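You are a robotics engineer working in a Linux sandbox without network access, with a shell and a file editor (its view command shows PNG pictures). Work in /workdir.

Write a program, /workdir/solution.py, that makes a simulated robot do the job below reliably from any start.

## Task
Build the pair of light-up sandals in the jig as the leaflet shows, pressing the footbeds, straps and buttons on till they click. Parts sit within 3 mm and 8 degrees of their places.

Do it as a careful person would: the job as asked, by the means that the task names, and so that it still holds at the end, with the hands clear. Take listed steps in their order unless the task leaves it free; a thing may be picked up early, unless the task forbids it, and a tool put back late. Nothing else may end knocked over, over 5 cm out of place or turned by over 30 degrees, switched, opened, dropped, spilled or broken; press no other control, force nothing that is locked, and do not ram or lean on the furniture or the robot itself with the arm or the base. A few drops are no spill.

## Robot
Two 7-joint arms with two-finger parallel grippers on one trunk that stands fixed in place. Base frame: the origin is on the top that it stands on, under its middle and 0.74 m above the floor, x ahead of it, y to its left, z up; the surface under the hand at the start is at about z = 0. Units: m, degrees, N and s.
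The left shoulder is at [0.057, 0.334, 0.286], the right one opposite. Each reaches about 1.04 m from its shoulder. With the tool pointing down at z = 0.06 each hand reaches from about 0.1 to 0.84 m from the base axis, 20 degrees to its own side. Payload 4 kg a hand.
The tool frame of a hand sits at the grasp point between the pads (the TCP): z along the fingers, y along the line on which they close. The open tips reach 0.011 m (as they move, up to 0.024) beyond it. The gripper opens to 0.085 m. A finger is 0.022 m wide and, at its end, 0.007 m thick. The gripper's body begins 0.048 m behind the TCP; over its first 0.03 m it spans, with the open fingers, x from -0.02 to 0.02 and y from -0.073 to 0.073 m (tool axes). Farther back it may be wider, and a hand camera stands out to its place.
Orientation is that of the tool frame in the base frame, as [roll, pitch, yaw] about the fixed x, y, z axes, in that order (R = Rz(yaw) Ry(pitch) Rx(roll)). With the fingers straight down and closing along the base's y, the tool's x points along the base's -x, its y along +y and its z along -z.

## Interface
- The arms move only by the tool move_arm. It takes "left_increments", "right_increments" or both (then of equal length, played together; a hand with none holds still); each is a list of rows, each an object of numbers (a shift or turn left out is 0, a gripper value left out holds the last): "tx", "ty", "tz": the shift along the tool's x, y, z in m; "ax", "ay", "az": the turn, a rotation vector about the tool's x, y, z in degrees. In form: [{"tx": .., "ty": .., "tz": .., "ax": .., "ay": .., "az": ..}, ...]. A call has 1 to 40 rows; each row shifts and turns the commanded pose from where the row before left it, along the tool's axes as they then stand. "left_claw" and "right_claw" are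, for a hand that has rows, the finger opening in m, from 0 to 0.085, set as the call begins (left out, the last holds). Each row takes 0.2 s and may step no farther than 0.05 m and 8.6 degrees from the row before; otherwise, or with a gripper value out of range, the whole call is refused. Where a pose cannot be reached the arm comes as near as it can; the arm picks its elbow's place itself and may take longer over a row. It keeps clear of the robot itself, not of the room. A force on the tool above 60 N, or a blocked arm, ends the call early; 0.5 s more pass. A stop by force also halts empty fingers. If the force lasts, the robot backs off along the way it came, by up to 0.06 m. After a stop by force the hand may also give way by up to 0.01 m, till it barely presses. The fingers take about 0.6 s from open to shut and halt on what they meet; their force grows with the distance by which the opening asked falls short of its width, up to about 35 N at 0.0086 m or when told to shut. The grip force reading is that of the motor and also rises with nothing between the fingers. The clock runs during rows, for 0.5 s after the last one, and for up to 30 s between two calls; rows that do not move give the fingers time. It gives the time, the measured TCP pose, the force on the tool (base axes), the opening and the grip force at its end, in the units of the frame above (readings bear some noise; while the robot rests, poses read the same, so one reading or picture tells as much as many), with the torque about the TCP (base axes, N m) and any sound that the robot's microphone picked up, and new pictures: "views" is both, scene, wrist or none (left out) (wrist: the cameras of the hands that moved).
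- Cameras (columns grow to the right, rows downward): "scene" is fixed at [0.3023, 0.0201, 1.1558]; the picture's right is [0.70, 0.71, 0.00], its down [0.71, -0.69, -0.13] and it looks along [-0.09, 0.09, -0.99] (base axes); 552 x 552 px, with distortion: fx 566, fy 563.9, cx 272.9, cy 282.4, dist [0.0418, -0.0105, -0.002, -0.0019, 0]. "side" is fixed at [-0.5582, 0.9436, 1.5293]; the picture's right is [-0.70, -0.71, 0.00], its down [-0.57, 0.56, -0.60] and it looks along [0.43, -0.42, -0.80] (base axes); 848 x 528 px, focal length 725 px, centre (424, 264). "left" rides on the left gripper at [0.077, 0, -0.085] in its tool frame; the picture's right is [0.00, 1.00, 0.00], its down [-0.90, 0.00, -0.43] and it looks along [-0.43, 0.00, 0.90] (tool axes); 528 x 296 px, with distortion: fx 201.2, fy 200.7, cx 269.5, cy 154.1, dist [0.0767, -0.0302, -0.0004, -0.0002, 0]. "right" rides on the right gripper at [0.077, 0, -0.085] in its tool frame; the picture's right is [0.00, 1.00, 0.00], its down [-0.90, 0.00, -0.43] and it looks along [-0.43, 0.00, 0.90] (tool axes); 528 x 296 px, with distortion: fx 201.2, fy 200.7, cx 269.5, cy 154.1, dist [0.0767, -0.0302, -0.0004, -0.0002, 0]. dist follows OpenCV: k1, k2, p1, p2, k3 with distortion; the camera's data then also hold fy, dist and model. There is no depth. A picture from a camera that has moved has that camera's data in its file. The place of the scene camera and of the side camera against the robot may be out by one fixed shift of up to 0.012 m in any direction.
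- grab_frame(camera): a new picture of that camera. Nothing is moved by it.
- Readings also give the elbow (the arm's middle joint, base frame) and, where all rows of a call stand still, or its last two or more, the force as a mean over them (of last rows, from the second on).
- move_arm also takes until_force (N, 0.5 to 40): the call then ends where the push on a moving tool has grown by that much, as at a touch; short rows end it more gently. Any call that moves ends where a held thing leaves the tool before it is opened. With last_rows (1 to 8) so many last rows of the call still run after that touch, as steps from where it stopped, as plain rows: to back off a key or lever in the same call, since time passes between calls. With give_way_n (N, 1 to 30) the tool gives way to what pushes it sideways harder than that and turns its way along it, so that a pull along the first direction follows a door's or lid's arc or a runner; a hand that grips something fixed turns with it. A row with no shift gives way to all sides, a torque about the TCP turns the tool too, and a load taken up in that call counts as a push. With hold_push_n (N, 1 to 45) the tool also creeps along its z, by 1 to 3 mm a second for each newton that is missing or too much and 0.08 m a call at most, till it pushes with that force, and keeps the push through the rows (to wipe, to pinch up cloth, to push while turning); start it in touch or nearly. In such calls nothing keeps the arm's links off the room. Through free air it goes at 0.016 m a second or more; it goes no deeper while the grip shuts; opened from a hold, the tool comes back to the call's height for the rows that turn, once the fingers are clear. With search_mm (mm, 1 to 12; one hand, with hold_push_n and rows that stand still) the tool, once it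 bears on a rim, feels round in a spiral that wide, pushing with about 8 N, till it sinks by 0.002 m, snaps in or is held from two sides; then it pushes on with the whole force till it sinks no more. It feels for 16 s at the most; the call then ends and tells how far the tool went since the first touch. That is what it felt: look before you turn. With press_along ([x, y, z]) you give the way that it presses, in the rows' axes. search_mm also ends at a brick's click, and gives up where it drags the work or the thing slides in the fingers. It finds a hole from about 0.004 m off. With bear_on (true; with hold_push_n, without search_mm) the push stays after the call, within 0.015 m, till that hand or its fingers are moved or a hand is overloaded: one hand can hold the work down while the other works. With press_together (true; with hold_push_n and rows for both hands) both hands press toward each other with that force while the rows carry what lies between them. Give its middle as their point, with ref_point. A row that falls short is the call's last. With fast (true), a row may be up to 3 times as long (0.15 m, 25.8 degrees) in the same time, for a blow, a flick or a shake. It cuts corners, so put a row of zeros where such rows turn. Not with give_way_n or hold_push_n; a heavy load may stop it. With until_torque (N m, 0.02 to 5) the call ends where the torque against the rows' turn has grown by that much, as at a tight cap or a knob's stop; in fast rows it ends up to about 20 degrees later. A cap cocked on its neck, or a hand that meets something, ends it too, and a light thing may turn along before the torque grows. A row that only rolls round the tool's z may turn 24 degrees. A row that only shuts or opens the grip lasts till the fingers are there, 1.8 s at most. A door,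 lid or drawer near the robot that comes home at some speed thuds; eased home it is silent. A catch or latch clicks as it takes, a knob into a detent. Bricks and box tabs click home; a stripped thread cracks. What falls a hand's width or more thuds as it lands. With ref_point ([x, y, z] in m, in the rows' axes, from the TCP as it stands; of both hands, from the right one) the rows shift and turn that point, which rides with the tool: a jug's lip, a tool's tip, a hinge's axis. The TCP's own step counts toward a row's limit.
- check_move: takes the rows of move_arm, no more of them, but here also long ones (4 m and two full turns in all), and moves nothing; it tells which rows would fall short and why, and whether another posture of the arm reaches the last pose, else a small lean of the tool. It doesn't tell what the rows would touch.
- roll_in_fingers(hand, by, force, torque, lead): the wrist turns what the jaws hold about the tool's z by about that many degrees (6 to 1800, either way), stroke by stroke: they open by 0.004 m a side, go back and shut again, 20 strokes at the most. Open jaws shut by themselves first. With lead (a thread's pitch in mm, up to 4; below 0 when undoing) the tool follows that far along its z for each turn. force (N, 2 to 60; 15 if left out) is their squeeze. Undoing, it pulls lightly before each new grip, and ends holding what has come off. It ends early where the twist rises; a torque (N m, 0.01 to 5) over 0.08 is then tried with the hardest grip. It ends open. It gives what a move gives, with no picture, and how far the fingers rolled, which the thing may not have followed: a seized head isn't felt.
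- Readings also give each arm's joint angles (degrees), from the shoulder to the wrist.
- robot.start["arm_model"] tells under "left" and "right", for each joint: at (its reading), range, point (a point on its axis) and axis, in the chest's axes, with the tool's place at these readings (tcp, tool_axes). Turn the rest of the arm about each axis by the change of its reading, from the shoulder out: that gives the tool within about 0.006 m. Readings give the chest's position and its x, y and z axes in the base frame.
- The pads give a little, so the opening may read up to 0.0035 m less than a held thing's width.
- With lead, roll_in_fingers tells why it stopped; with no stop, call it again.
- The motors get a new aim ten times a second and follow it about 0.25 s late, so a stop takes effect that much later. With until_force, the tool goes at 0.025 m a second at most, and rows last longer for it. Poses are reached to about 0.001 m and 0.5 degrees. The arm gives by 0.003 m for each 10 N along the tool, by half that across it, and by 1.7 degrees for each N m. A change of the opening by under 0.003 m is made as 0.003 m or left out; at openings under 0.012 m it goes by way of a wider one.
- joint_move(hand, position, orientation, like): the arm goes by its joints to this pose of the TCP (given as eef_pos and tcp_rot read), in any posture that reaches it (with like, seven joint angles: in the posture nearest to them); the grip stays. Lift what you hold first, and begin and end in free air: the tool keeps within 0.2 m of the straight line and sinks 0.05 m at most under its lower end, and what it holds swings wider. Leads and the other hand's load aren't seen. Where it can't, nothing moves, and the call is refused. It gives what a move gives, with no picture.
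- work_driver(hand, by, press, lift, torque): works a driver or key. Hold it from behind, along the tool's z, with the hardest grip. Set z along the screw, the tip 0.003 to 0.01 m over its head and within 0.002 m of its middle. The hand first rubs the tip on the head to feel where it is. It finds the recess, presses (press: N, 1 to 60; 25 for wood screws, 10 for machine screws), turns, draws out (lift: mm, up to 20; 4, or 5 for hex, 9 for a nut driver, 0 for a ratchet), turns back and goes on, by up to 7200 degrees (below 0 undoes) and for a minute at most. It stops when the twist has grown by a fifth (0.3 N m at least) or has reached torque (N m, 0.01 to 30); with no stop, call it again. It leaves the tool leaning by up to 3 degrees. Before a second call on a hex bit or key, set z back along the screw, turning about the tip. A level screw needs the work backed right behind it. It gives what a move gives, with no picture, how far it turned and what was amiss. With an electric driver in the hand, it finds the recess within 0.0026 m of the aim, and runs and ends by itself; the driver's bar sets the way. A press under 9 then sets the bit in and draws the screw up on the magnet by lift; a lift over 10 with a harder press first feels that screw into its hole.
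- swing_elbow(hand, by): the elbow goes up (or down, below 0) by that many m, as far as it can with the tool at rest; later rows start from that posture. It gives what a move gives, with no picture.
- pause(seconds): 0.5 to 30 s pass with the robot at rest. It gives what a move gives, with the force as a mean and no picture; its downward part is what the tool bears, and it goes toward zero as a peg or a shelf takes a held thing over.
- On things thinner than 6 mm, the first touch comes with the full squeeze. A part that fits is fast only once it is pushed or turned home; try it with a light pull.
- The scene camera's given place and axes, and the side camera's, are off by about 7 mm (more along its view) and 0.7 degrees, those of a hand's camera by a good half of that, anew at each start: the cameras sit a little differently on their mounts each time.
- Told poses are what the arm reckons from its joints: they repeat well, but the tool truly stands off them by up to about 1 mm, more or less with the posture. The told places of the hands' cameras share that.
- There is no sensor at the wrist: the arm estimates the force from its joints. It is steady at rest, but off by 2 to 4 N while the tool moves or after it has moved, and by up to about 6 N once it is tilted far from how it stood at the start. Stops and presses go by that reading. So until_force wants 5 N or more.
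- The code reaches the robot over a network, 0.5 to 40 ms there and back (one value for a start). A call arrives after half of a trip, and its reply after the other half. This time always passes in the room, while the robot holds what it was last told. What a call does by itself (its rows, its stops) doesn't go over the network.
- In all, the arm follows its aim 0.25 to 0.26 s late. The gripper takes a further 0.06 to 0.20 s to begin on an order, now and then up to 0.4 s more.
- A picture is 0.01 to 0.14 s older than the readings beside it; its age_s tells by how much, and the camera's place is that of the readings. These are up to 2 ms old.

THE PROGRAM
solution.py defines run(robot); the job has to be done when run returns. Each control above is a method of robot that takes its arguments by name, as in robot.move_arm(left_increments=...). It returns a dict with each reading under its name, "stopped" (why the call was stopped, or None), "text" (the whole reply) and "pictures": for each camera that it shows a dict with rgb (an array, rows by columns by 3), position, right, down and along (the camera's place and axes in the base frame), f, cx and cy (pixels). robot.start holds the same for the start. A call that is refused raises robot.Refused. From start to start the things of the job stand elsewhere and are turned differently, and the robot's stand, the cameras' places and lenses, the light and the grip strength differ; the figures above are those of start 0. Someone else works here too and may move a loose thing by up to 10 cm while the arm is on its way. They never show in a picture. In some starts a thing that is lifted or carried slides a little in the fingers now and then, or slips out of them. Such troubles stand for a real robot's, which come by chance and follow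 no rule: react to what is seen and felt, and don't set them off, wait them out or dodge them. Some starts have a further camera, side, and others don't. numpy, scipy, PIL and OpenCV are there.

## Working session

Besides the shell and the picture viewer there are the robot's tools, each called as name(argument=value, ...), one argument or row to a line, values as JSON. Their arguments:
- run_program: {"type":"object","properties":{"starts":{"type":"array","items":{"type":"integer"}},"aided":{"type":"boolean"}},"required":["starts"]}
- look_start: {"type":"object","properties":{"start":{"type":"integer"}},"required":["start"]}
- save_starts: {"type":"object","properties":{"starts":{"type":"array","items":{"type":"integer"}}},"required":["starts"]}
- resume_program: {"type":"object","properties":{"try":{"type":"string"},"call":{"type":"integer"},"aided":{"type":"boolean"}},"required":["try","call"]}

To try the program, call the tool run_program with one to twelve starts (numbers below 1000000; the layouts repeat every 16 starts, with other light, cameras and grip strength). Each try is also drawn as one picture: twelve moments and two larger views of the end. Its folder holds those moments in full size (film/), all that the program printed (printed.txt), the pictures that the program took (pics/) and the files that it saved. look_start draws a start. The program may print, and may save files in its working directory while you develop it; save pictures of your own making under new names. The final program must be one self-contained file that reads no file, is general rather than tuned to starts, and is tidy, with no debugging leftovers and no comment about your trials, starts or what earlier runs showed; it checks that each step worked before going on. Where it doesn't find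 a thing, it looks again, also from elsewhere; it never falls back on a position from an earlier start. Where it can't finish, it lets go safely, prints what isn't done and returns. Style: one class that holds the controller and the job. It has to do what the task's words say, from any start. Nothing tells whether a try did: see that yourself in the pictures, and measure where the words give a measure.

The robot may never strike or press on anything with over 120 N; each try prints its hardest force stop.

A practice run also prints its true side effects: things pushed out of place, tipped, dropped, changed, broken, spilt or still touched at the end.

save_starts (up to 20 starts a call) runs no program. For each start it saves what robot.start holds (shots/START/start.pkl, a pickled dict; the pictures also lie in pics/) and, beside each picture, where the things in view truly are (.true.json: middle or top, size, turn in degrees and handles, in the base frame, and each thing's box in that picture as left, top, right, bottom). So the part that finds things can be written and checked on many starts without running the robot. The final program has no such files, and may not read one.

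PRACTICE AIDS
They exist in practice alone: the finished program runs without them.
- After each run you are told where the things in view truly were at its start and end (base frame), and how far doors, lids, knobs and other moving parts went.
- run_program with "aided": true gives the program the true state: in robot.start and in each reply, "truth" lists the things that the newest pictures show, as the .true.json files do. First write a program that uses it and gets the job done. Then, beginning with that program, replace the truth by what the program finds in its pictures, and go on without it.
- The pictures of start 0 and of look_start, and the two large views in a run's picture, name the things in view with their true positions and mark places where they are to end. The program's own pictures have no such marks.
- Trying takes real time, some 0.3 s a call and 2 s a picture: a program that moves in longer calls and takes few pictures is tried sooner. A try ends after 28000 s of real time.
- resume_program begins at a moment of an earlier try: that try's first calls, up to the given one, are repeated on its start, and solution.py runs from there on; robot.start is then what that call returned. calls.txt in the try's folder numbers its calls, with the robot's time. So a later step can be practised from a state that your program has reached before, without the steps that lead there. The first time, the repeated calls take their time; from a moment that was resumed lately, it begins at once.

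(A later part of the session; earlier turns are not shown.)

run_program(
  starts=[42,44,45,49,55,34,35,36,37,38,41,43],
  aided=true,
)

```text
start 42: the program ran to its end; ended at 1245 s after 675 calls; force stops 0; side effects: none; picture: runs/020_start42/film.png
truly, at the start (base frame, m): left outsole middle [0.191, 0.047, 0.009], turned -83.0 degrees; light module middle [0.111, 0.26, 0.004], turned -69.0 degrees; arch shank middle [0.336, 0.246, 0.004], turned -125.0 degrees; ball cushion middle [0.423, 0.355, 0.004], turned -4.0 degrees; right outsole middle [0.23, -0.29, 0.009], turned -81.0 degrees; light module middle [0.124, -0.491, 0.004], turned -15.0 degrees; arch shank middle [0.215, -0.531, 0.004], turned -109.0 degrees; ball cushion middle [0.11, -0.564, 0.004], turned 177.0 degrees; left footbed middle [0.242, -0.409, 0.005], turned -110.0 degrees; toe strap middle [0.406, 0.088, 0.025], turned 125.0 degrees; flower button middle [0.35, 0.423, 0.005], turned 107.0 degrees; instep strap middle [0.319, 0.169, 0.03], turned 33.0 degrees; round button middle [0.43, -0.117, 0.005], turned -4.0 degrees; heel strap middle [0.456, 0.26, 0.023], turned 175.0 degrees; right footbed middle [0.187, 0.172, 0.005], turned -90.0 degrees; toe strap middle [0.276, -0.665, 0.025], turned 25.0 degrees
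truly, at the end (base frame, m): left outsole middle [0.276, -0.076, 0.019], turned -90.0 degrees; light module middle [0.221, -0.077, 0.019], turned -89.0 degrees; arch shank middle [0.265, -0.076, 0.019], turned -90.0 degrees; ball cushion middle [0.317, -0.076, 0.019], turned -65.0 degrees; right outsole middle [0.276, -0.183, 0.019], turned -90.0 degrees; light module middle [0.22, -0.182, 0.019], turned 92.0 degrees; arch shank middle [0.265, -0.182, 0.021], turned 5.0 degrees; left footbed middle [0.276, -0.076, 0.029], turned -90.0 degrees; toe strap middle [0.406, 0.088, 0.025], turned 125.0 degrees; flower button middle [0.35, 0.423, 0.005], turned 107.0 degrees; instep strap middle [0.319, 0.169, 0.03], turned 33.0 degrees; round button middle [0.43, -0.117, 0.005], turned -4.0 degrees; heel strap middle [0.456, 0.26, 0.023], turned 175.0 degrees; right footbed middle [0.276, -0.182, 0.032], turned -90.0 degrees; toe strap middle [0.276, -0.665, 0.025], turned 25.0 degrees; flower button middle [0.428, -0.395, 0.005], turned 174.0 degrees
[132 s] #36 left outsole for the left sandal: it isn't where it was
[244 s] #119 light module for the left sandal: it slipped out of the fingers
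[489 s] #242 arch shank for the left sandal: it slipped out of the fingers
[535 s] #261 arch shank for the left sandal: no hand can get at it
[576 s] #278 arch shank for the left sandal: no hand can get at it
[641 s] #311 arch shank for the right sandal: it slipped out of the fingers
[726 s] #351 arch shank for the right sandal: it slipped out of the fingers
[794 s] #392 arch shank for the right sandal: it doesn't sit in its seat
[1055 s] #548 right footbed for the right sandal: it has slid in the fingers
[1116 s] #597 right footbed for the right sandal: it doesn't sit in its seat
[1246 s] #675 right footbed for the right sandal: it doesn't sit in its seat
gave up
refusals 0 real 1148

start 44: the program ran to its end; ended at 1274 s after 811 calls; force stops 0; side effects: none; picture: runs/020_start44/film.png
truly, at the start (base frame, m): left outsole middle [0.302, 0.261, 0.009], turned -93.0 degrees; light module middle [0.545, 0.43, 0.004], turned 11.0 degrees; arch shank middle [0.125, 0.422, 0.004], turned -79.0 degrees; ball cushion middle [0.368, 0.535, 0.004], turned 65.0 degrees; right outsole middle [0.346, -0.089, 0.009], turned -108.0 degrees; light module middle [0.369, -0.487, 0.004], turned 166.0 degrees; arch shank middle [0.268, -0.392, 0.004], turned -52.0 degrees; ball cushion middle [0.442, -0.3, 0.004], turned 6.0 degrees; left footbed middle [0.339, -0.223, 0.005], turned -96.0 degrees; toe strap middle [0.043, 0.434, 0.025], turned -147.0 degrees; flower button middle [0.456, 0.326, 0.005], turned -84.0 degrees; instep strap middle [0.171, 0.357, 0.03], turned -106.0 degrees; round button middle [0.507, 0.335, 0.005], turned -93.0 degrees; heel strap middle [0.232, 0.585, 0.023], turned -148.0 degrees; right footbed middle [0.308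, 0.39, 0.005], turned -54.0 degrees; toe strap middle [0.325, -0.327, 0.025], turned 76.0 degrees
truly, at the end (base frame, m): left outsole middle [0.277, 0.123, 0.019], turned -90.0 degrees; light module middle [0.221, 0.124, 0.019], turned -90.0 degrees; arch shank middle [0.265, 0.123, 0.019], turned 90.0 degrees; ball cushion middle [0.318, 0.123, 0.019], turned 5.0 degrees; right outsole middle [0.277, 0.017, 0.019], turned -89.0 degrees; light module middle [0.221, 0.016, 0.019], turned -89.0 degrees; arch shank middle [0.267, 0.016, 0.019], turned -89.0 degrees; ball cushion middle [0.319, 0.017, 0.019], turned 67.0 degrees; left footbed middle [0.277, 0.123, 0.029], turned -90.0 degrees; toe strap middle [0.316, 0.123, 0.044], turned 90.0 degrees; flower button middle [0.316, 0.123, 0.069], turned 150.0 degrees; instep strap middle [0.274, 0.124, 0.049], turned 90.0 degrees; round button middle [0.274, 0.124, 0.08], turned -154.0 degrees; heel strap middle [0.211, 0.124, 0.042], turned -91.0 degrees; right footbed middle [0.277, 0.017, 0.03], turned -89.0 degrees; toe strap middle [0.316, 0.017, 0.044], turned 90.0 degrees
[1274 s] #811 both sandals are built
refusals 0 real 1256

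start 45: the program ran to its end; ended at 1466 s after 917 calls; force stops 0; side effects: none; picture: runs/020_start45/film.png
truly, at the start (base frame, m): left outsole middle [0.297, 0.143, 0.009], turned -105.0 degrees; light module middle [0.197, 0.41, 0.004], turned 103.0 degrees; arch shank middle [0.34, 0.45, 0.004], turned -67.0 degrees; ball cushion middle [0.433, 0.26, 0.004], turned 11.0 degrees; right outsole middle [0.23, -0.216, 0.009], turned -91.0 degrees; light module middle [0.1, -0.248, 0.004], turned 171.0 degrees; arch shank middle [0.142, -0.444, 0.004], turned -48.0 degrees; ball cushion middle [0.409, -0.21, 0.004], turned -11.0 degrees; left footbed middle [0.262, -0.339, 0.005], turned -98.0 degrees; toe strap middle [0.075, 0.119, 0.025], turned 30.0 degrees; flower button middle [0.451, 0.108, 0.005], turned -105.0 degrees; instep strap middle [0.252, 0.52, 0.03], turned -77.0 degrees; round button middle [0.028, 0.229, 0.005], turned -51.0 degrees; heel strap middle [0.51, 0.295, 0.023], turned -83.0 degrees; right footbed middle [0.289, 0.308, 0.005], turned -63.0 degrees; toe strap middle [0.462, -0.333, 0.025], turned -26.0 degrees
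truly, at the end (base frame, m): left outsole middle [0.276, 0.023, 0.019], turned -90.0 degrees; light module middle [0.22, 0.023, 0.019], turned 91.0 degrees; arch shank middle [0.265, 0.023, 0.019], turned -90.0 degrees; ball cushion middle [0.317, 0.022, 0.019], turned 11.0 degrees; right outsole middle [0.275, -0.083, 0.019], turned -90.0 degrees; ball cushion middle [0.316, -0.083, 0.019], turned 21.0 degrees; left footbed middle [0.276, 0.023, 0.029], turned -91.0 degrees; toe strap middle [0.315, 0.023, 0.044], turned -90.0 degrees; flower button middle [0.451, 0.108, 0.005], turned -105.0 degrees; instep strap middle [0.273, 0.023, 0.049], turned -90.0 degrees; round button middle [0.273, 0.023, 0.08], turned -112.0 degrees; heel strap middle [0.211, 0.023, 0.042], turned -90.0 degrees; right footbed middle [0.275, -0.083, 0.029], turned -90.0 degrees; toe strap middle [0.314, -0.083, 0.044], turned 90.0 degrees; flower button middle [0.433, -0.534, 0.005], turned -144.0 degrees; instep strap middle [0.272, -0.083, 0.049], turned -90.0 degrees
[274 s] #128 light module for the left sandal: it slipped out of the fingers
[681 s] #370 left footbed for the left sandal: its seat isn't where it should be
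[713 s] #390 left footbed for the left sandal: its seat isn't where it should be
[753 s] #410 left footbed for the left sandal: it has slid in the fingers
[1035 s] #665 toe strap for the right sandal: it doesn't go into its seat
[1392 s] #898 round button for the right sandal: no hand can get at it
[1399 s] #900 round button for the right sandal: no hand can get at it
[1412 s] #902 round button for the right sandal: no hand can get at it
[1418 s] #904 round button for the right sandal: no hand can get at it
[1433 s] #906 round button for the right sandal: no hand can get at it
[1466 s] #917 round button for the right sandal: no hand can get at it
gave up
refusals 0 real 1494

start 49: the program ran to its end; ended at 1364 s after 669 calls; force stops 0; side effects: none; picture: runs/020_start49/film.png
truly, at the start (base frame, m): left outsole middle [0.272, 0.24, 0.009], turned -92.0 degrees; light module middle [0.092, 0.41, 0.004], turned -144.0 degrees; arch shank middle [0.248, 0.574, 0.004], turned -110.0 degrees; ball cushion middle [0.009, 0.466, 0.004], turned -24.0 degrees; right outsole middle [0.316, -0.083, 0.009], turned -91.0 degrees; light module middle [0.266, -0.425, 0.004], turned -28.0 degrees; arch shank middle [0.168, -0.404, 0.004], turned -49.0 degrees; ball cushion middle [0.493, -0.369, 0.004], turned 133.0 degrees; left footbed middle [0.216, -0.212, 0.005], turned -123.0 degrees; toe strap middle [0.116, 0.585, 0.025], turned 108.0 degrees; flower button middle [0.195, 0.435, 0.005], turned -122.0 degrees; instep strap middle [0.417, 0.279, 0.03], turned 43.0 degrees; round button middle [0.212, 0.508, 0.005], turned -42.0 degrees; heel strap middle [0.333, 0.498, 0.023], turned -97.0 degrees; right footbed middle [0.345, 0.384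, 0.005], turned -89.0 degrees; toe strap middle [0.187, -0.495, 0.025], turned -164.0 degrees
truly, at the end (base frame, m): left outsole middle [0.277, 0.123, 0.019], turned -90.0 degrees; light module middle [0.221, 0.123, 0.019], turned -90.0 degrees; arch shank middle [0.265, 0.123, 0.019], turned 89.0 degrees; ball cushion middle [0.318, 0.123, 0.019], turned -100.0 degrees; right outsole middle [0.275, 0.017, 0.019], turned -90.0 degrees; light module middle [0.219, 0.017, 0.019], turned -90.0 degrees; arch shank middle [0.264, 0.017, 0.019], turned 91.0 degrees; left footbed middle [0.277, 0.123, 0.029], turned -90.0 degrees; toe strap middle [0.316, 0.123, 0.044], turned -90.0 degrees; flower button middle [0.195, 0.435, 0.005], turned -122.0 degrees; instep strap middle [0.417, 0.279, 0.03], turned 43.0 degrees; round button middle [0.212, 0.508, 0.005], turned -42.0 degrees; heel strap middle [0.333, 0.498, 0.023], turned -97.0 degrees; right footbed middle [0.275, 0.017, 0.029], turned -90.0 degrees; toe strap middle [0.161, -0.469, 0.01], turned -143.0 degrees; flower button middle [0.32, -0.363, 0.005], turned 52.0 degrees
[196 s] #62 left outsole for the left sandal: it isn't where it was
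[867 s] #505 toe strap for the right sandal: the fingers didn't get hold of it
[946 s] #533 toe strap for the right sandal: no hand can get at it
[989 s] #552 toe strap for the right sandal: no hand can get at it
[1039 s] #568 toe strap for the right sandal: no hand can get at it
[1088 s] #587 toe strap for the right sandal: no hand can get at it
[1140 s] #605 toe strap for the right sandal: no hand can get at it
[1192 s] #620 toe strap for the right sandal: no hand can get at it
[1253 s] #638 toe strap for the right sandal: no hand can get at it
[1304 s] #654 toe strap for the right sandal: no hand can get at it
[1364 s] #669 toe strap for the right sandal: no hand can get at it
gave up
refusals 1 real 1145

start 55: the program ran to its end; ended at 2056 s after 1125 calls; force stops 0; side effects: none; picture: runs/020_start55/film.png
truly, at the start (base frame, m): left outsole middle [0.258, 0.072, 0.009], turned -88.0 degrees; light module middle [0.189, 0.299, 0.004], turned -42.0 degrees; arch shank middle [0.26, 0.372, 0.004], turned -124.0 degrees; ball cushion middle [0.314, 0.294, 0.004], turned 6.0 degrees; right outsole middle [0.218, -0.277, 0.009], turned -89.0 degrees; light module middle [0.389, -0.518, 0.004], turned -107.0 degrees; arch shank middle [0.14, -0.515, 0.004], turned -111.0 degrees; ball cushion middle [0.299, -0.509, 0.004], turned -12.0 degrees; left footbed middle [0.256, -0.382, 0.005], turned -89.0 degrees; toe strap middle [0.178, 0.44, 0.025], turned -42.0 degrees; flower button middle [-0.018, 0.24, 0.005], turned -30.0 degrees; instep strap middle [0.446, 0.177, 0.03], turned -116.0 degrees; round button middle [0.283, 0.428, 0.005], turned 72.0 degrees; heel strap middle [-0.043, 0.095, 0.023], turned 180.0 degrees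; right footbed middle [0.25, 0.198, 0.005], turned -99.0 degrees; toe strap middle [0.312, -0.588, 0.025], turned -166.0 degrees
truly, at the end (base frame, m): left outsole middle [0.226, -0.026, 0.019], turned -90.0 degrees; light module middle [0.17, -0.027, 0.019], turned -90.0 degrees; arch shank middle [0.215, -0.026, 0.019], turned -90.0 degrees; ball cushion middle [0.267, -0.026, 0.019], turned 8.0 degrees; right outsole middle [0.227, -0.133, 0.019], turned -90.0 degrees; light module middle [0.171, -0.133, 0.019], turned 90.0 degrees; ball cushion middle [0.267, -0.132, 0.019], turned 79.0 degrees; left footbed middle [0.226, -0.026, 0.029], turned -90.0 degrees; toe strap middle [0.265, -0.027, 0.044], turned -90.0 degrees; flower button middle [0.294, 0.127, 0.005], turned -107.0 degrees; instep strap middle [0.223, -0.026, 0.049], turned -90.0 degrees; round button middle [0.223, -0.026, 0.08], turned 13.0 degrees; heel strap middle [0.161, -0.026, 0.042], turned -90.0 degrees; right footbed middle [0.227, -0.133, 0.029], turned -90.0 degrees; toe strap middle [0.266, -0.133, 0.044], turned -90.0 degrees; flower button middle [0.265, -0.027, 0.069], turned 148.0 degrees
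[306 s] #97 left outsole for the left sandal: it slipped out of the fingers
[737 s] #358 ball cushion for the left sandal: it isn't where it was
[1297 s] #734 heel strap for the right sandal: it isn't where it was
[1461 s] #840 flower button for the left sandal: it slipped out of the fingers
[1848 s] #1053 flower button for the right sandal: it doesn't go into its seat
[2047 s] #1123 the flower button for the right sandal couldn't be fitted
[2056 s] #1125 not done: flower button of the right sandal
refusals 2 real 1803

start 34: the program ran to its end; ended at 1190 s after 761 calls; force stops 0; side effects: none; picture: runs/020_start34/film.png
truly, at the start (base frame, m): left outsole middle [0.221, 0.24, 0.009], turned -84.0 degrees; light module middle [0.016, 0.403, 0.004], turned -157.0 degrees; arch shank middle [0.263, 0.512, 0.004], turned -122.0 degrees; ball cushion middle [0.062, 0.566, 0.004], turned 129.0 degrees; right outsole middle [0.158, -0.094, 0.009], turned -116.0 degrees; light module middle [-0.004, -0.133, 0.004], turned -159.0 degrees; arch shank middle [0.189, -0.346, 0.004], turned -57.0 degrees; ball cushion middle [-0.006, -0.215, 0.004], turned 157.0 degrees; left footbed middle [0.208, -0.242, 0.005], turned -94.0 degrees; toe strap middle [0.396, 0.301, 0.025], turned 108.0 degrees; flower button middle [0.362, 0.193, 0.005], turned -51.0 degrees; instep strap middle [0.248, 0.582, 0.03], turned 123.0 degrees; round button middle [0.261, 0.454, 0.005], turned -20.0 degrees; heel strap middle [0.366, 0.507, 0.023], turned -32.0 degrees; right footbed middle [0.216, 0.389, 0.005], turned -98.0 degrees; toe strap middle [0.35, -0.255, 0.025], turned -6.0 degrees
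truly, at the end (base frame, m): left outsole middle [0.277, 0.124, 0.019], turned -90.0 degrees; light module middle [0.221, 0.124, 0.019], turned 88.0 degrees; arch shank middle [0.266, 0.123, 0.019], turned 90.0 degrees; ball cushion middle [0.318, 0.124, 0.019], turned 114.0 degrees; right outsole middle [0.277, 0.017, 0.019], turned -89.0 degrees; light module middle [0.221, 0.016, 0.019], turned -90.0 degrees; arch shank middle [0.266, 0.017, 0.019], turned -89.0 degrees; ball cushion middle [0.317, 0.017, 0.019], turned -172.0 degrees; left footbed middle [0.277, 0.124, 0.029], turned -90.0 degrees; toe strap middle [0.316, 0.123, 0.044], turned 90.0 degrees; flower button middle [0.316, 0.123, 0.069], turned -31.0 degrees; instep strap middle [0.274, 0.124, 0.049], turned 90.0 degrees; round button middle [0.274, 0.124, 0.08], turned -154.0 degrees; heel strap middle [0.211, 0.124, 0.042], turned -91.0 degrees; right footbed middle [0.277, 0.017, 0.029], turned -89.0 degrees; toe strap middle [0.316, 0.017, 0.044], turned 91.0 degrees
[1190 s] #761 both sandals are built
refusals 0 real 1174

start 35: the program ran to its end; ended at 1370 s after 841 calls; force stops 0; side effects: none; picture: runs/020_start35/film.png
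truly, at the start (base frame, m): left outsole middle [0.22, 0.098, 0.009], turned -91.0 degrees; light module middle [0.343, 0.029, 0.004], turned -167.0 degrees; arch shank middle [0.079, 0.256, 0.004], turned -124.0 degrees; ball cushion middle [0.457, 0.208, 0.004], turned -83.0 degrees; right outsole middle [0.274, -0.233, 0.009], turned -87.0 degrees; light module middle [-0.029, -0.453, 0.004], turned -149.0 degrees; arch shank middle [0.215, -0.541, 0.004], turned -110.0 degrees; left footbed middle [0.25, -0.356, 0.005], turned -65.0 degrees; toe strap middle [0.152, 0.465, 0.025], turned -31.0 degrees; flower button middle [0.428, 0.327, 0.005], turned -178.0 degrees; instep strap middle [-0.055, 0.159, 0.03], turned 126.0 degrees; round button middle [0.235, 0.3, 0.005], turned -81.0 degrees; heel strap middle [-0.067, 0.339, 0.023], turned -169.0 degrees; right footbed middle [0.26, 0.23, 0.005], turned -102.0 degrees; toe strap middle [0.155, -0.622, 0.025], turned 86.0 degrees; flower button middle [0.378, -0.39, 0.005], turned 150.0 degrees
truly, at the end (base frame, m): left outsole middle [0.226, -0.026, 0.019], turned -90.0 degrees; light module middle [0.171, -0.026, 0.019], turned -91.0 degrees; ball cushion middle [0.267, -0.026, 0.019], turned -82.0 degrees; right outsole middle [0.227, -0.133, 0.019], turned -90.0 degrees; light module middle [0.171, -0.133, 0.019], turned 90.0 degrees; arch shank middle [0.216, -0.133, 0.019], turned 90.0 degrees; left footbed middle [0.226, -0.026, 0.029], turned -90.0 degrees; toe strap middle [0.265, -0.026, 0.044], turned -90.0 degrees; flower button middle [0.265, -0.026, 0.069], turned 149.0 degrees; instep strap middle [0.223, -0.026, 0.049], turned 90.0 degrees; round button middle [0.223, -0.026, 0.08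], turned -110.0 degrees; heel strap middle [0.161, -0.026, 0.042], turned -90.0 degrees; right footbed middle [0.227, -0.133, 0.03], turned -90.0 degrees; toe strap middle [0.266, -0.133, 0.044], turned -89.0 degrees; flower button middle [0.266, -0.133, 0.069], turned -149.0 degrees; instep strap middle [0.224, -0.133, 0.049], turned -90.0 degrees
[1370 s] #841 both sandals are built
refusals 2 real 1329

start 36: the program ran to its end; ended at 1253 s after 779 calls; force stops 0; side effects: none; picture: runs/020_start36/film.png
truly, at the start (base frame, m): left outsole middle [0.277, 0.146, 0.009], turned -105.0 degrees; light module middle [0.233, 0.487, 0.004], turned -132.0 degrees; arch shank middle [0.166, 0.462, 0.004], turned -95.0 degrees; ball cushion middle [0.412, 0.001, 0.004], turned -57.0 degrees; right outsole middle [0.241, -0.221, 0.009], turned -95.0 degrees; light module middle [0.123, -0.419, 0.004], turned 166.0 degrees; arch shank middle [0.221, -0.426, 0.004], turned -102.0 degrees; ball cushion middle [0.345, -0.54, 0.004], turned 91.0 degrees; left footbed middle [0.296, -0.331, 0.005], turned -93.0 degrees; toe strap middle [0.24, 0.349, 0.025], turned -49.0 degrees; flower button middle [0.475, 0.289, 0.005], turned 29.0 degrees; instep strap middle [0.079, 0.248, 0.03], turned 173.0 degrees; round button middle [0.418, 0.263, 0.005], turned -20.0 degrees; heel strap middle [0.346, 0.454, 0.023], turned 127.0 degrees; right footbed middle [0.251, 0.258, 0.005], turned -90.0 degrees; toe strap middle [0.44, -0.464, 0.025], turned -35.0 degrees
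truly, at the end (base frame, m): left outsole middle [0.276, 0.023, 0.019], turned -90.0 degrees; light module middle [0.22, 0.023, 0.019], turned 90.0 degrees; arch shank middle [0.266, 0.023, 0.019], turned 90.0 degrees; ball cushion middle [0.318, 0.023, 0.019], turned -56.0 degrees; right outsole middle [0.276, -0.083, 0.019], turned -90.0 degrees; light module middle [0.22, -0.083, 0.019], turned 90.0 degrees; arch shank middle [0.265, -0.083, 0.019], turned -89.0 degrees; ball cushion middle [0.317, -0.082, 0.019], turned -179.0 degrees; left footbed middle [0.276, 0.023, 0.029], turned -90.0 degrees; toe strap middle [0.315, 0.023, 0.044], turned -90.0 degrees; flower button middle [0.315, 0.023, 0.069], turned 30.0 degrees; instep strap middle [0.273, 0.023, 0.049], turned 90.0 degrees; round button middle [0.273, 0.023, 0.08], turned -21.0 degrees; heel strap middle [0.211, 0.023, 0.042], turned -91.0 degrees; right footbed middle [0.276, -0.083, 0.029], turned -90.0 degrees; toe strap middle [0.315, -0.082, 0.044], turned 90.0 degrees
[713 s] #398 right footbed for the right sandal: its seat isn't where it should be
[746 s] #418 right footbed for the right sandal: its seat isn't where it should be
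[1253 s] #779 both sandals are built
refusals 0 real 1203

start 37: the program ran to its end; ended at 1216 s after 776 calls; force stops 0; side effects: none; picture: runs/020_start37/film.png
truly, at the start (base frame, m): left outsole middle [0.274, 0.087, 0.009], turned -91.0 degrees; light module middle [0.163, 0.368, 0.004], turned -150.0 degrees; arch shank middle [0.284, 0.366, 0.004], turned -107.0 degrees; ball cushion middle [0.346, 0.323, 0.004], turned -56.0 degrees; right outsole middle [0.274, -0.257, 0.009], turned -86.0 degrees; light module middle [0.323, -0.54, 0.004], turned 86.0 degrees; arch shank middle [0.176, -0.544, 0.004], turned -102.0 degrees; ball cushion middle [0.468, -0.373, 0.004], turned 174.0 degrees; left footbed middle [0.294, -0.36, 0.005], turned -91.0 degrees; toe strap middle [0.401, 0.055, 0.025], turned 68.0 degrees; flower button middle [0.293, 0.287, 0.005], turned -30.0 degrees; instep strap middle [0.082, 0.057, 0.03], turned 36.0 degrees; round button middle [0.115, -0.003, 0.005], turned -167.0 degrees; heel strap middle [0.153, 0.244, 0.023], turned 52.0 degrees; right footbed middle [0.29, 0.19, 0.005], turned -83.0 degrees; toe strap middle [0.217, -0.438, 0.025], turned -159.0 degrees
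truly, at the end (base frame, m): left outsole middle [0.276, -0.026, 0.019], turned -90.0 degrees; light module middle [0.221, -0.026, 0.019], turned -90.0 degrees; arch shank middle [0.266, -0.026, 0.019], turned 90.0 degrees; ball cushion middle [0.318, -0.027, 0.019], turned -117.0 degrees; right outsole middle [0.276, -0.133, 0.019], turned -90.0 degrees; light module middle [0.22, -0.133, 0.019], turned 91.0 degrees; arch shank middle [0.265, -0.133, 0.019], turned -89.0 degrees; ball cushion middle [0.317, -0.133, 0.019], turned -157.0 degrees; left footbed middle [0.276, -0.026, 0.029], turned -90.0 degrees; toe strap middle [0.315, -0.027, 0.044], turned 90.0 degrees; flower button middle [0.315, -0.027, 0.069], turned -29.0 degrees; instep strap middle [0.273, -0.026, 0.049], turned 90.0 degrees; round button middle [0.273, -0.026, 0.08], turned 147.0 degrees; heel strap middle [0.211, -0.026, 0.042], turned -90.0 degrees; right footbed middle [0.276, -0.133, 0.029], turned -89.0 degrees; toe strap middle [0.315, -0.133, 0.044], turned -90.0 degrees
[189 s] #70 right outsole for the right sandal: it isn't where it was
[1216 s] #776 both sandals are built
refusals 0 real 1239

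start 38: the program ran to its end; ended at 413 s after 242 calls; force stops 0; side effects: none; picture: runs/020_start38/film.png
truly, at the start (base frame, m): left outsole middle [0.169, 0.041, 0.009], turned -79.0 degrees; light module middle [0.365, 0.261, 0.004], turned -112.0 degrees; arch shank middle [0.274, 0.322, 0.004], turned -88.0 degrees; ball cushion middle [0.306, 0.241, 0.004], turned -173.0 degrees; right outsole middle [0.212, -0.318, 0.009], turned -86.0 degrees; light module middle [0.283, -0.663, 0.004], turned 122.0 degrees; arch shank middle [0.126, -0.544, 0.004], turned -53.0 degrees; ball cushion middle [-0.014, -0.459, 0.004], turned 115.0 degrees; left footbed middle [0.237, -0.436, 0.005], turned -86.0 degrees; toe strap middle [0.35, 0.051, 0.025], turned 133.0 degrees; flower button middle [0.123, 0.141, 0.005], turned -104.0 degrees; instep strap middle [0.395, 0.149, 0.03], turned -62.0 degrees; round button middle [0.055, 0.17, 0.005], turned -141.0 degrees; heel strap middle [0.204, 0.257, 0.023], turned 6.0 degrees; right footbed middle [0.24, 0.153, 0.005], turned -87.0 degrees; toe strap middle [0.101, -0.424, 0.025], turned -24.0 degrees
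truly, at the end (base frame, m): left outsole middle [0.277, -0.077, 0.019], turned -91.0 degrees; light module middle [0.365, 0.261, 0.004], turned -112.0 degrees; arch shank middle [0.274, 0.322, 0.004], turned -88.0 degrees; ball cushion middle [0.306, 0.241, 0.004], turned -173.0 degrees; right outsole middle [0.277, -0.183, 0.019], turned -90.0 degrees; light module middle [0.283, -0.663, 0.004], turned 122.0 degrees; arch shank middle [0.126, -0.544, 0.004], turned -53.0 degrees; ball cushion middle [-0.014, -0.459, 0.004], turned 115.0 degrees; left footbed middle [0.237, -0.436, 0.005], turned -86.0 degrees; toe strap middle [0.35, 0.051, 0.025], turned 133.0 degrees; flower button middle [0.123, 0.141, 0.005], turned -104.0 degrees; instep strap middle [0.395, 0.149, 0.03], turned -62.0 degrees; round button middle [0.055, 0.17, 0.005], turned -141.0 degrees; heel strap middle [0.204, 0.257, 0.023], turned 6.0 degrees; right footbed middle [0.24, 0.153, 0.005], turned -87.0 degrees; toe strap middle [0.101, -0.424, 0.025], turned -24.0 degrees
[252 s] #122 light module for the left sandal: it isn't where it was
[268 s] #134 light module for the left sandal: it isn't where it was
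[283 s] #146 light module for the left sandal: it isn't where it was
[298 s] #158 light module for the left sandal: it isn't where it was
[315 s] #170 light module for the left sandal: it isn't where it was
[331 s] #182 light module for the left sandal: it isn't where it was
[347 s] #194 light module for the left sandal: it isn't where it was
[364 s] #206 light module for the left sandal: it isn't where it was
[380 s] #218 light module for the left sandal: it isn't where it was
[397 s] #230 light module for the left sandal: it isn't where it was
[413 s] #242 light module for the left sandal: it isn't where it was
gave up
refusals 0 real 363

start 41: the program ran to its end; ended at 1874 s after 1136 calls; force stops 1, the hardest at 60 N; side effects: none; picture: runs/020_start41/film.png
truly, at the start (base frame, m): left outsole middle [0.209, -0.016, 0.009], turned -100.0 degrees; light module middle [0.04, -0.102, 0.004], turned 63.0 degrees; arch shank middle [0.239, 0.262, 0.004], turned -64.0 degrees; ball cushion middle [0.372, 0.367, 0.004], turned 139.0 degrees; right outsole middle [0.271, -0.362, 0.009], turned -106.0 degrees; light module middle [0.183, -0.689, 0.004], turned 68.0 degrees; arch shank middle [0.119, -0.621, 0.004], turned -48.0 degrees; ball cushion middle [0.174, -0.583, 0.004], turned -178.0 degrees; left footbed middle [0.22, -0.497, 0.005], turned -77.0 degrees; toe strap middle [0.429, 0.091, 0.025], turned 85.0 degrees; flower button middle [0.024, 0.104, 0.005], turned -36.0 degrees; instep strap middle [0.011, 0.241, 0.03], turned 75.0 degrees; round button middle [0.381, -0.01, 0.005], turned 64.0 degrees; heel strap middle [0.189, 0.353, 0.023], turned -1.0 degrees; right footbed middle [0.209, 0.119, 0.005], turned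 -71.0 degrees; toe strap middle [0.382, -0.621, 0.025], turned 17.0 degrees
truly, at the end (base frame, m): left outsole middle [0.226, -0.127, 0.019], turned -90.0 degrees; light module middle [0.171, -0.127, 0.019], turned 90.0 degrees; arch shank middle [0.215, -0.127, 0.019], turned -90.0 degrees; ball cushion middle [0.268, -0.127, 0.019], turned 79.0 degrees; right outsole middle [0.227, -0.233, 0.019], turned -90.0 degrees; ball cushion middle [0.268, -0.233, 0.019], turned -146.0 degrees; left footbed middle [0.226, -0.127, 0.029], turned -90.0 degrees; toe strap middle [0.265, -0.127, 0.044], turned 90.0 degrees; flower button middle [0.265, -0.127, 0.069], turned -90.0 degrees; instep strap middle [0.223, -0.127, 0.049], turned -90.0 degrees; round button middle [0.223, -0.127, 0.08], turned 33.0 degrees; heel strap middle [0.161, -0.127, 0.042], turned -90.0 degrees; right footbed middle [0.227, -0.233, 0.029], turned -89.0 degrees; toe strap middle [0.266, -0.233, 0.044], turned 91.0 degrees; flower button middle [0.266, -0.233, 0.069], turned -150.0 degrees; instep strap middle [0.224, -0.233, 0.049], turned 91.0 degrees
[490 s] #237 arch shank for the left sandal: it slipped out of the fingers
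[541 s] #257 arch shank for the left sandal: the fingers didn't get hold of it
[926 s] #471 left footbed for the left sandal: its seat isn't where it should be
[955 s] #491 left footbed for the left sandal: its seat isn't where it should be
[1166 s] #685 toe strap for the left sandal: it doesn't go into its seat
[1874 s] #1136 both sandals are built
refusals 0 real 1767

start 43: the program ran to its end; ended at 1968 s after 983 calls; force stops 0; side effects: none; picture: runs/020_start43/film.png
truly, at the start (base frame, m): left outsole middle [0.304, 0.146, 0.009], turned -85.0 degrees; light module middle [0.399, 0.273, 0.004], turned 141.0 degrees; arch shank middle [0.309, 0.451, 0.004], turned -114.0 degrees; ball cushion middle [0.486, 0.164, 0.004], turned 34.0 degrees; right outsole middle [0.295, -0.229, 0.009], turned -90.0 degrees; light module middle [0.39, -0.347, 0.004], turned -37.0 degrees; arch shank middle [0.268, -0.507, 0.004], turned -102.0 degrees; ball cushion middle [0.327, -0.535, 0.004], turned 69.0 degrees; left footbed middle [0.251, -0.318, 0.005], turned -90.0 degrees; toe strap middle [0.164, 0.42, 0.025], turned 40.0 degrees; flower button middle [0.084, 0.518, 0.005], turned -28.0 degrees; instep strap middle [0.17, 0.335, 0.03], turned 171.0 degrees; round button middle [0.431, 0.397, 0.005], turned 79.0 degrees; heel strap middle [0.529, 0.452, 0.023], turned -108.0 degrees; right footbed middle [0.231, 0.26, 0.005], turned -90.0 degrees; toe strap middle [0.382, -0.423, 0.025], turned -66.0 degrees
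truly, at the end (base frame, m): left outsole middle [0.275, 0.023, 0.019], turned -90.0 degrees; light module middle [0.219, 0.023, 0.019], turned -90.0 degrees; arch shank middle [0.265, 0.023, 0.019], turned 91.0 degrees; ball cushion middle [0.317, 0.023, 0.019], turned -40.0 degrees; right outsole middle [0.277, -0.083, 0.019], turned -90.0 degrees; light module middle [0.221, -0.083, 0.019], turned -91.0 degrees; arch shank middle [0.266, -0.083, 0.019], turned -90.0 degrees; ball cushion middle [0.318, -0.083, 0.019], turned 160.0 degrees; left footbed middle [0.275, 0.023, 0.029], turned -90.0 degrees; toe strap middle [0.314, 0.023, 0.044], turned 90.0 degrees; flower button middle [0.196, 0.41, 0.005], turned -7.0 degrees; instep strap middle [0.272, 0.023, 0.049], turned 90.0 degrees; round button middle [0.272, 0.023, 0.08], turned 19.0 degrees; heel strap middle [0.21, 0.023, 0.042], turned -90.0 degrees; right footbed middle [0.277, -0.083, 0.029], turned -90.0 degrees; toe strap middle [0.316, -0.083, 0.044], turned -90.0 degrees
[281 s] #113 light module for the left sandal: it isn't where it was
[358 s] #158 light module for the right sandal: it slipped out of the fingers
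[711 s] #383 right footbed for the right sandal: its seat isn't where it should be
[745 s] #403 right footbed for the right sandal: its seat isn't where it should be
[1141 s] #662 heel strap for the right sandal: it slipped out of the fingers
[1486 s] #828 flower button for the left sandal: it slipped out of the fingers
[1746 s] #908 flower button for the left sandal: it slipped out of the fingers
[1964 s] #980 the flower button for the left sandal couldn't be fitted
[1968 s] #983 not done: flower button of the left sandal, flower button of the right sandal
refusals 1 real 1681
```

```bash
cd /workdir && cat so.py fv.py tmp/crop.py tmp/tr.py && python3 so.py 20_38 95 135
```

```text
"""so.py run from to [regex] : compact log"""
import sys,glob,re
run=__import__("dev").rundir(sys.argv[1]); a,b=int(sys.argv[2]),int(sys.argv[3])
for l in open(run+'/out.txt'):
    n=int(l[:4])
    if a<=n<=b and (len(sys.argv)<5 or re.search(sys.argv[4],l)):
        t=re.sub(r'\s+',' ',l[18:]).replace('[ ','[').replace(' ]',']').strip()
        print(n,t[:170])
"""fv.py run call [call...] : overlays of the fits made at these calls"""
import sys,glob,pickle,cv2,types,numpy as np,dev,tools,main
from main import *
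run=dev.rundir(sys.argv[1]); F=dev.records(run+'/fits.pkl'); c=Cobbler.__new__(Cobbler); ims=[]
opts=[a for a in sys.argv[2:] if '=' in a]; o=dict(a.split('=') for a in opts)
L=dev.records(run+'/log.pkl')
for n in [int(a) for a in sys.argv[2:] if '=' not in a]:
    fs=[f for f in F if f['n']==n]; rgb=L[n][2]['pictures'][L[n][1]['camera']]['rgb'].astype(np.float32)
    if not fs: ims.append(cv2.resize(rgb.astype(np.uint8),None,fx=1.5,fy=1.5)); continue
    v=dict(fs[0]['view'],rgb=rgb); sc=float(o.get('s',1.5)); half=(396/sc,222/sc)
    things=[] if 'raw' in o else [(f['model'],f['pose']) for f in fs]
    im=dev.overlay(c,v,things,centre=None if sc==1.5 else fs[int(o.get('c',0))*(len(fs)>1)]['pose'][:3,3],half=half,scale=sc,others=[*v['hiders'],*fs[-1]['others']])
    cv2.putText(im,f"{n} "+' '.join(f"{f['who']} {f['q']:.2f}" for f in fs),(5,15),0,0.5,(255,255,0)); ims.append(im[:444,:792])
tools.save('a',tools.grid(ims,min(2,len(ims))))
"""crop.py RUN zoom half  call:x,y,z ... : zoomed crops around room points (mm)"""
import sys,dev,main,numpy as np,types,cv2,tools,glob,pickle
from main import *
run=sys.argv[1]; zoom=float(sys.argv[2]); half=int(sys.argv[3]); d=dev.rundir(run); L=dev.records(d+'/log.pkl')
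c=dev.offline(run,sorted(int(f.split('_')[-1][:-4]) for f in glob.glob(d+'/state_*'))[0]); ims=[]
for a in sys.argv[4:]:
    n,p=a.split(':'); n=int(n); p=np.array(p.split(','),float)/1000
    while L[n][0]!='grab_frame': n+=1
    k=n
    while isinstance(L[k][2],str) or 'left_eef_pos' not in L[k][2]: k-=1
    c.reading=L[k][2]; cam=L[n][1]['camera']; v=c.as_view(cam,L[n][2]['pictures'][cam])
    im=dev.overlay(c,v,[],centre=p,half=half,scale=zoom); cv2.putText(im,str(n),(3,12),0,0.45,(255,255,0)); ims.append(im)
tools.save('a',tools.grid(ims,min(len(ims),int(1300//ims[0].shape[1]))))
"""tr.py run name from to: truth of things with that name, when they change; with the tool"""
import sys,dev,main,numpy as np
run,name,a,b=sys.argv[1],sys.argv[2],int(sys.argv[3]),int(sys.argv[4])
L=dev.records(dev.rundir(run)+'/log.pkl'); seen=set(); last=None
for i,(nm,kw,out) in enumerate(L):
    if isinstance(out,str) or not a<=i<=b: continue
    if 'left_eef_pos' in out: last=out
    for t in out.get('truth') or []:
        if name in str(t.get('name')):
            key=(t['name'],tuple(t['centre']),t['yaw'],t['tilt'])
            if key in seen: continue
            seen.add(key); h=min(('left','right'),key=lambda h:np.linalg.norm(np.array(last[h+'_eef_pos'])-t['centre'])) if last else 'left'
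            rel=main.Rotation.from_euler('xyz',last[h+'_tcp_rot'],degrees=True).inv().apply(np.array(t['centre'])-last[h+'_eef_pos'])*1e3 if last else 0
            print(i,nm[:5],'t%.0f'%last['time'] if last else '',t['name'],(np.array(t['centre'])*1e3).round().astype(int),'yaw',t['yaw'],'tilt',t['tilt'],t['foot_top_z'],'in tool',np.round(rel).astype(int) if np.linalg.norm(rel)<90 else '-',str(out.get('stopped') or '')[:50],out.get('heard') or '')
95 sink l z42.7 err [-0.18 0.16 0.61] F [-0.7, 1.5, 1.6] w56.0 g 4.3
96 sink l z40.9 err [-0.03 0.24 0.41] F [-0.8, 2.0, 1.5] w56.0 g 4.3
97 sink l z39.1 err [0.08 -0.02 0.21] F [-0.8, 2.3, 0.4] w56.0 g 4.6
98 push l z37.1 err [0.28 -0.12 0.21] F [-0.9, 1.4, 1.1] w56.0 g 4.3
99 push l z36.9 err [0.28 -0.12 2.01] F [-1.5, 2.3, 4.2] w56.0 g 4.8
100 push l z37.0 err [0.28 -0.12 0.6] F [-1.0, 1.7, 1.9] w56.0 g 4.6
101 let_go l z37.0 err [0.28 -0.12 0.6] F [-1.0, 1.8, 1.0] w71.7 g 0.1
102 rise l z125.3 err [0.28 -0.22 0.17] F [-0.5, 0.2, 2.2] w71.7 g 0.1
102 > press_from_above
103 press_from_above l z84.7 err [0.26 0.65 0.45] F [-1.3, 2.2, 0.2] w52.8 g 0.0
104 press_from_above l z48.3 err [0.06 0.55 0.05] F [-0.1, 2.1, 1.3] w52.8 g 0.1
105 push l z47.9 err [-0.04 -0.45 1.65] F [0.0, 1.1, 3.7] w52.8 g 0.0
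106 push l z45.8 err [0.06 -0.45 1.55] F [-0.3, 1.3, 4.7] w52.8 g 0.6
107 push l z45.3 err [0.06 -0.65 3.05] F [-0.4, 2.5, 6.0] w53.1 g 1.2
108 push l z45.7 err [0.06 -0.55 0.9] F [-0.1, 2.1, 4.1] w52.8 g 0.8
109 rise l z129.7 err [0.36 -0.25 0.33] F [-1.4, 1.1, 0.2] w52.8 g 0.0
110 fit see_support q0.95 d [0.28 0.31 -0.11] [-0. -0.01 -0.07] at [276.19 -76.33 10.59] -90.5
110 fit confirm q0.92 d [-0.08 0.6 -0.13] [0. -0. 0.3] at [276.43 -183.09 10.71] -89.7
110 > install ==== left light module
110 > pick [363.63 262.16] 69 worth 0.34
110 > travel left [367.35 260.7 138.02] yaw -21 lean 0
112 hover l z138.2 err [-0.35 -0. 0.18] F [-1.7, 0.4, 1.6] w25.6 g 0.0
113 > travel left [367.62 259.09 138.02] yaw -38 lean 0
115 hover l z138.1 err [0.08 0.41 0.08] F [-2.3, -0.4, -0.1] w25.6 g 0.1
116 > travel left [368.4 260.04 138.02] yaw -22 lean 0
118 hover l z138.0 err [-0.4 0.16 -0.02] F [-1.2, -0.1, 0.5] w25.6 g 0.1
119 > travel left [366.99 258.4 138.02] yaw -51 lean 0
121 hover l z138.2 err [0.71 0.1 0.18] F [0.0, 1.1, 0.9] w25.6 g 0.1
122 NOTE light module for the left sandal: it isn't where it was
122 > pick [364.99 261.51] 68 worth 0.47
122 > travel left [361.28 263.01 138.02] yaw -22 lean 0
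124 hover l z137.8 err [-0.08 -0.31 -0.22] F [0.2, -0.3, 0.4] w25.6 g 0.1
125 > travel left [366.86 258.22 138.02] yaw -52 lean 0
127 hover l z137.8 err [0.24 -0.02 -0.22] F [-0.3, 2.4, 1.3] w25.6 g 0.1
128 > travel left [360.95 263.27 138.02] yaw -22 lean 0
130 hover l z137.7 err [0.15 0.03 -0.32] F [-0.8, 0.1, 0.9] w25.6 g 0.1
131 > travel left [366.96 258.2 138.02] yaw -54 lean 0
133 hover l z137.8 err [-0.16 -0. -0.22] F [-0.2, 1.2, -0.1] w25.6 g 0.2
134 NOTE light module for the left sandal: it isn't where it was
134 > pick [364.82 261.6] 68 worth 0.48
134 > travel left [361.11 263.1 138.02] yaw -22 lean 0
```

```bash
cd /workdir && ./py tmp/crop.py 20_38 6 30 112:365,261,5 114:365,261,5 117:365,261,5 120:365,261,5 123:365,261,5 126:365,261,5
```

```text
(no output)
```

View /workdir/tmp/a.png

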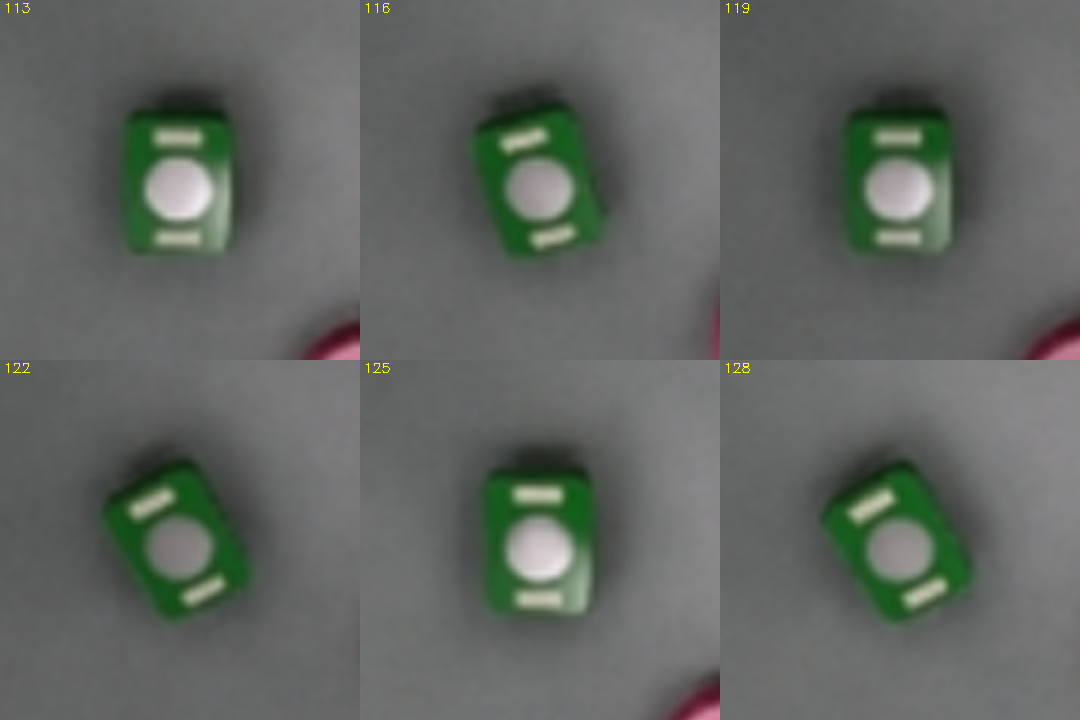

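```bash
cd /workdir && cat tmp/det.py; cat tmp/bench.py
```

```text
"""det.py run state_n from to x y [family]: what detect makes of the place x,y in each grabbed picture"""
import sys,dev,main,numpy as np,cv2
from main import *
run,n,a,b=sys.argv[1],*map(int,sys.argv[2:5]); P=np.array([float(sys.argv[5]),float(sys.argv[6]),5])/1000
c=dev.offline(run,n); L=dev.records(dev.rundir(run)+'/log.pkl'); ims=[]
for i,(nm,kw,out) in enumerate(L):
    if isinstance(out,str): continue
    if 'left_eef_pos' in out: c.reading=out
    if nm=='grab_frame' and a<=i<=b and kw['camera'] in SIDES:
        v=c.as_view(kw['camera'],out['pictures'][kw['camera']]); at=c.project(v,P)
        if not (10<at[0]<518 and 10<at[1]<286): continue
        log=[]; rec=c.recognise
        def spy(view,kinds,tint,patch):
            r=list(rec(view,kinds,tint,patch)); m=c.on_level(view,middle_of(np.float32(patch)),0.005)
            if length((m-P)[:2])<0.04: log.append((int(patch.sum()),[(k['name'],round(s,2),round(heading(p))) for s,k,p in sorted(r,key=lambda t:-t[0])[:3]]))
            return r
        c.recognise=spy; parts=c.detect(v); del c.recognise
        print(i,'at',at.round(),'dist %.2f'%length(v['camera'][:3,3]-P),log)
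        ims.append(dev.overlay(c,v,c.bodies(parts),centre=P,half=(80,80),scale=2)); cv2.putText(ims[-1],str(i),(4,16),0,0.6,(255,255,0),1)
ims=ims[:12]
while len(ims)%4: ims.append(ims[0]*0)
cv2.imwrite('tmp/a.png',np.vstack([np.hstack(ims[i:i+4]) for i in range(0,len(ims),4)])[...,::-1])
import sys,dev,main,numpy as np,cv2,glob,re,collections,time
from main import *
from multiprocessing import Pool
def one(key):
    d=dev.rundir(key); n=min(int(re.search(r'(\d+)\.pkl',f)[1]) for f in glob.glob(d+'/state_*.pkl'))
    c=dev.offline(key,n); L=dev.records(d+'/log.pkl')[:n+1]; hit=collections.Counter(); bad=[]; 
    ref=[p for k in c.kinds.values() for p in c.stock(k)[0]]; seen=collections.Counter()
    for i,(nm,kw,out) in enumerate(L):
        if isinstance(out,str): continue
        if 'left_eef_pos' in out: c.reading=out
        if nm=='grab_frame' and kw['camera'] in SIDES:
            v=c.as_view(kw['camera'],out['pictures'][kw['camera']])
            for p in c.detect(v):
                m=[j for j,r in enumerate(ref) if r['kind'] is p['kind'] and length((r['pose']-p['pose'])[:3,3])<0.012]
                if m: hit[p['kind']['name'].split()[-2 if 'strap' in p['kind']['name'] or 'button' in p['kind']['name'] else -1]]+=1
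                else: bad.append((key,i,p['kind']['name'],(p['pose'][:2,3]*1e3).round().tolist(),round(float(p['worth']),2)))
    return hit,bad
if __name__=='__main__':
    t=time.time(); R=Pool(2).map(one,sys.argv[1:] or ['18_%d'%i for i in range(18,26)])
    print(sorted(sum((h for h,_ in R),collections.Counter()).items()), '%.0f s'%(time.time()-t))
    for _,b in R:
        for x in b: print(*x)
```

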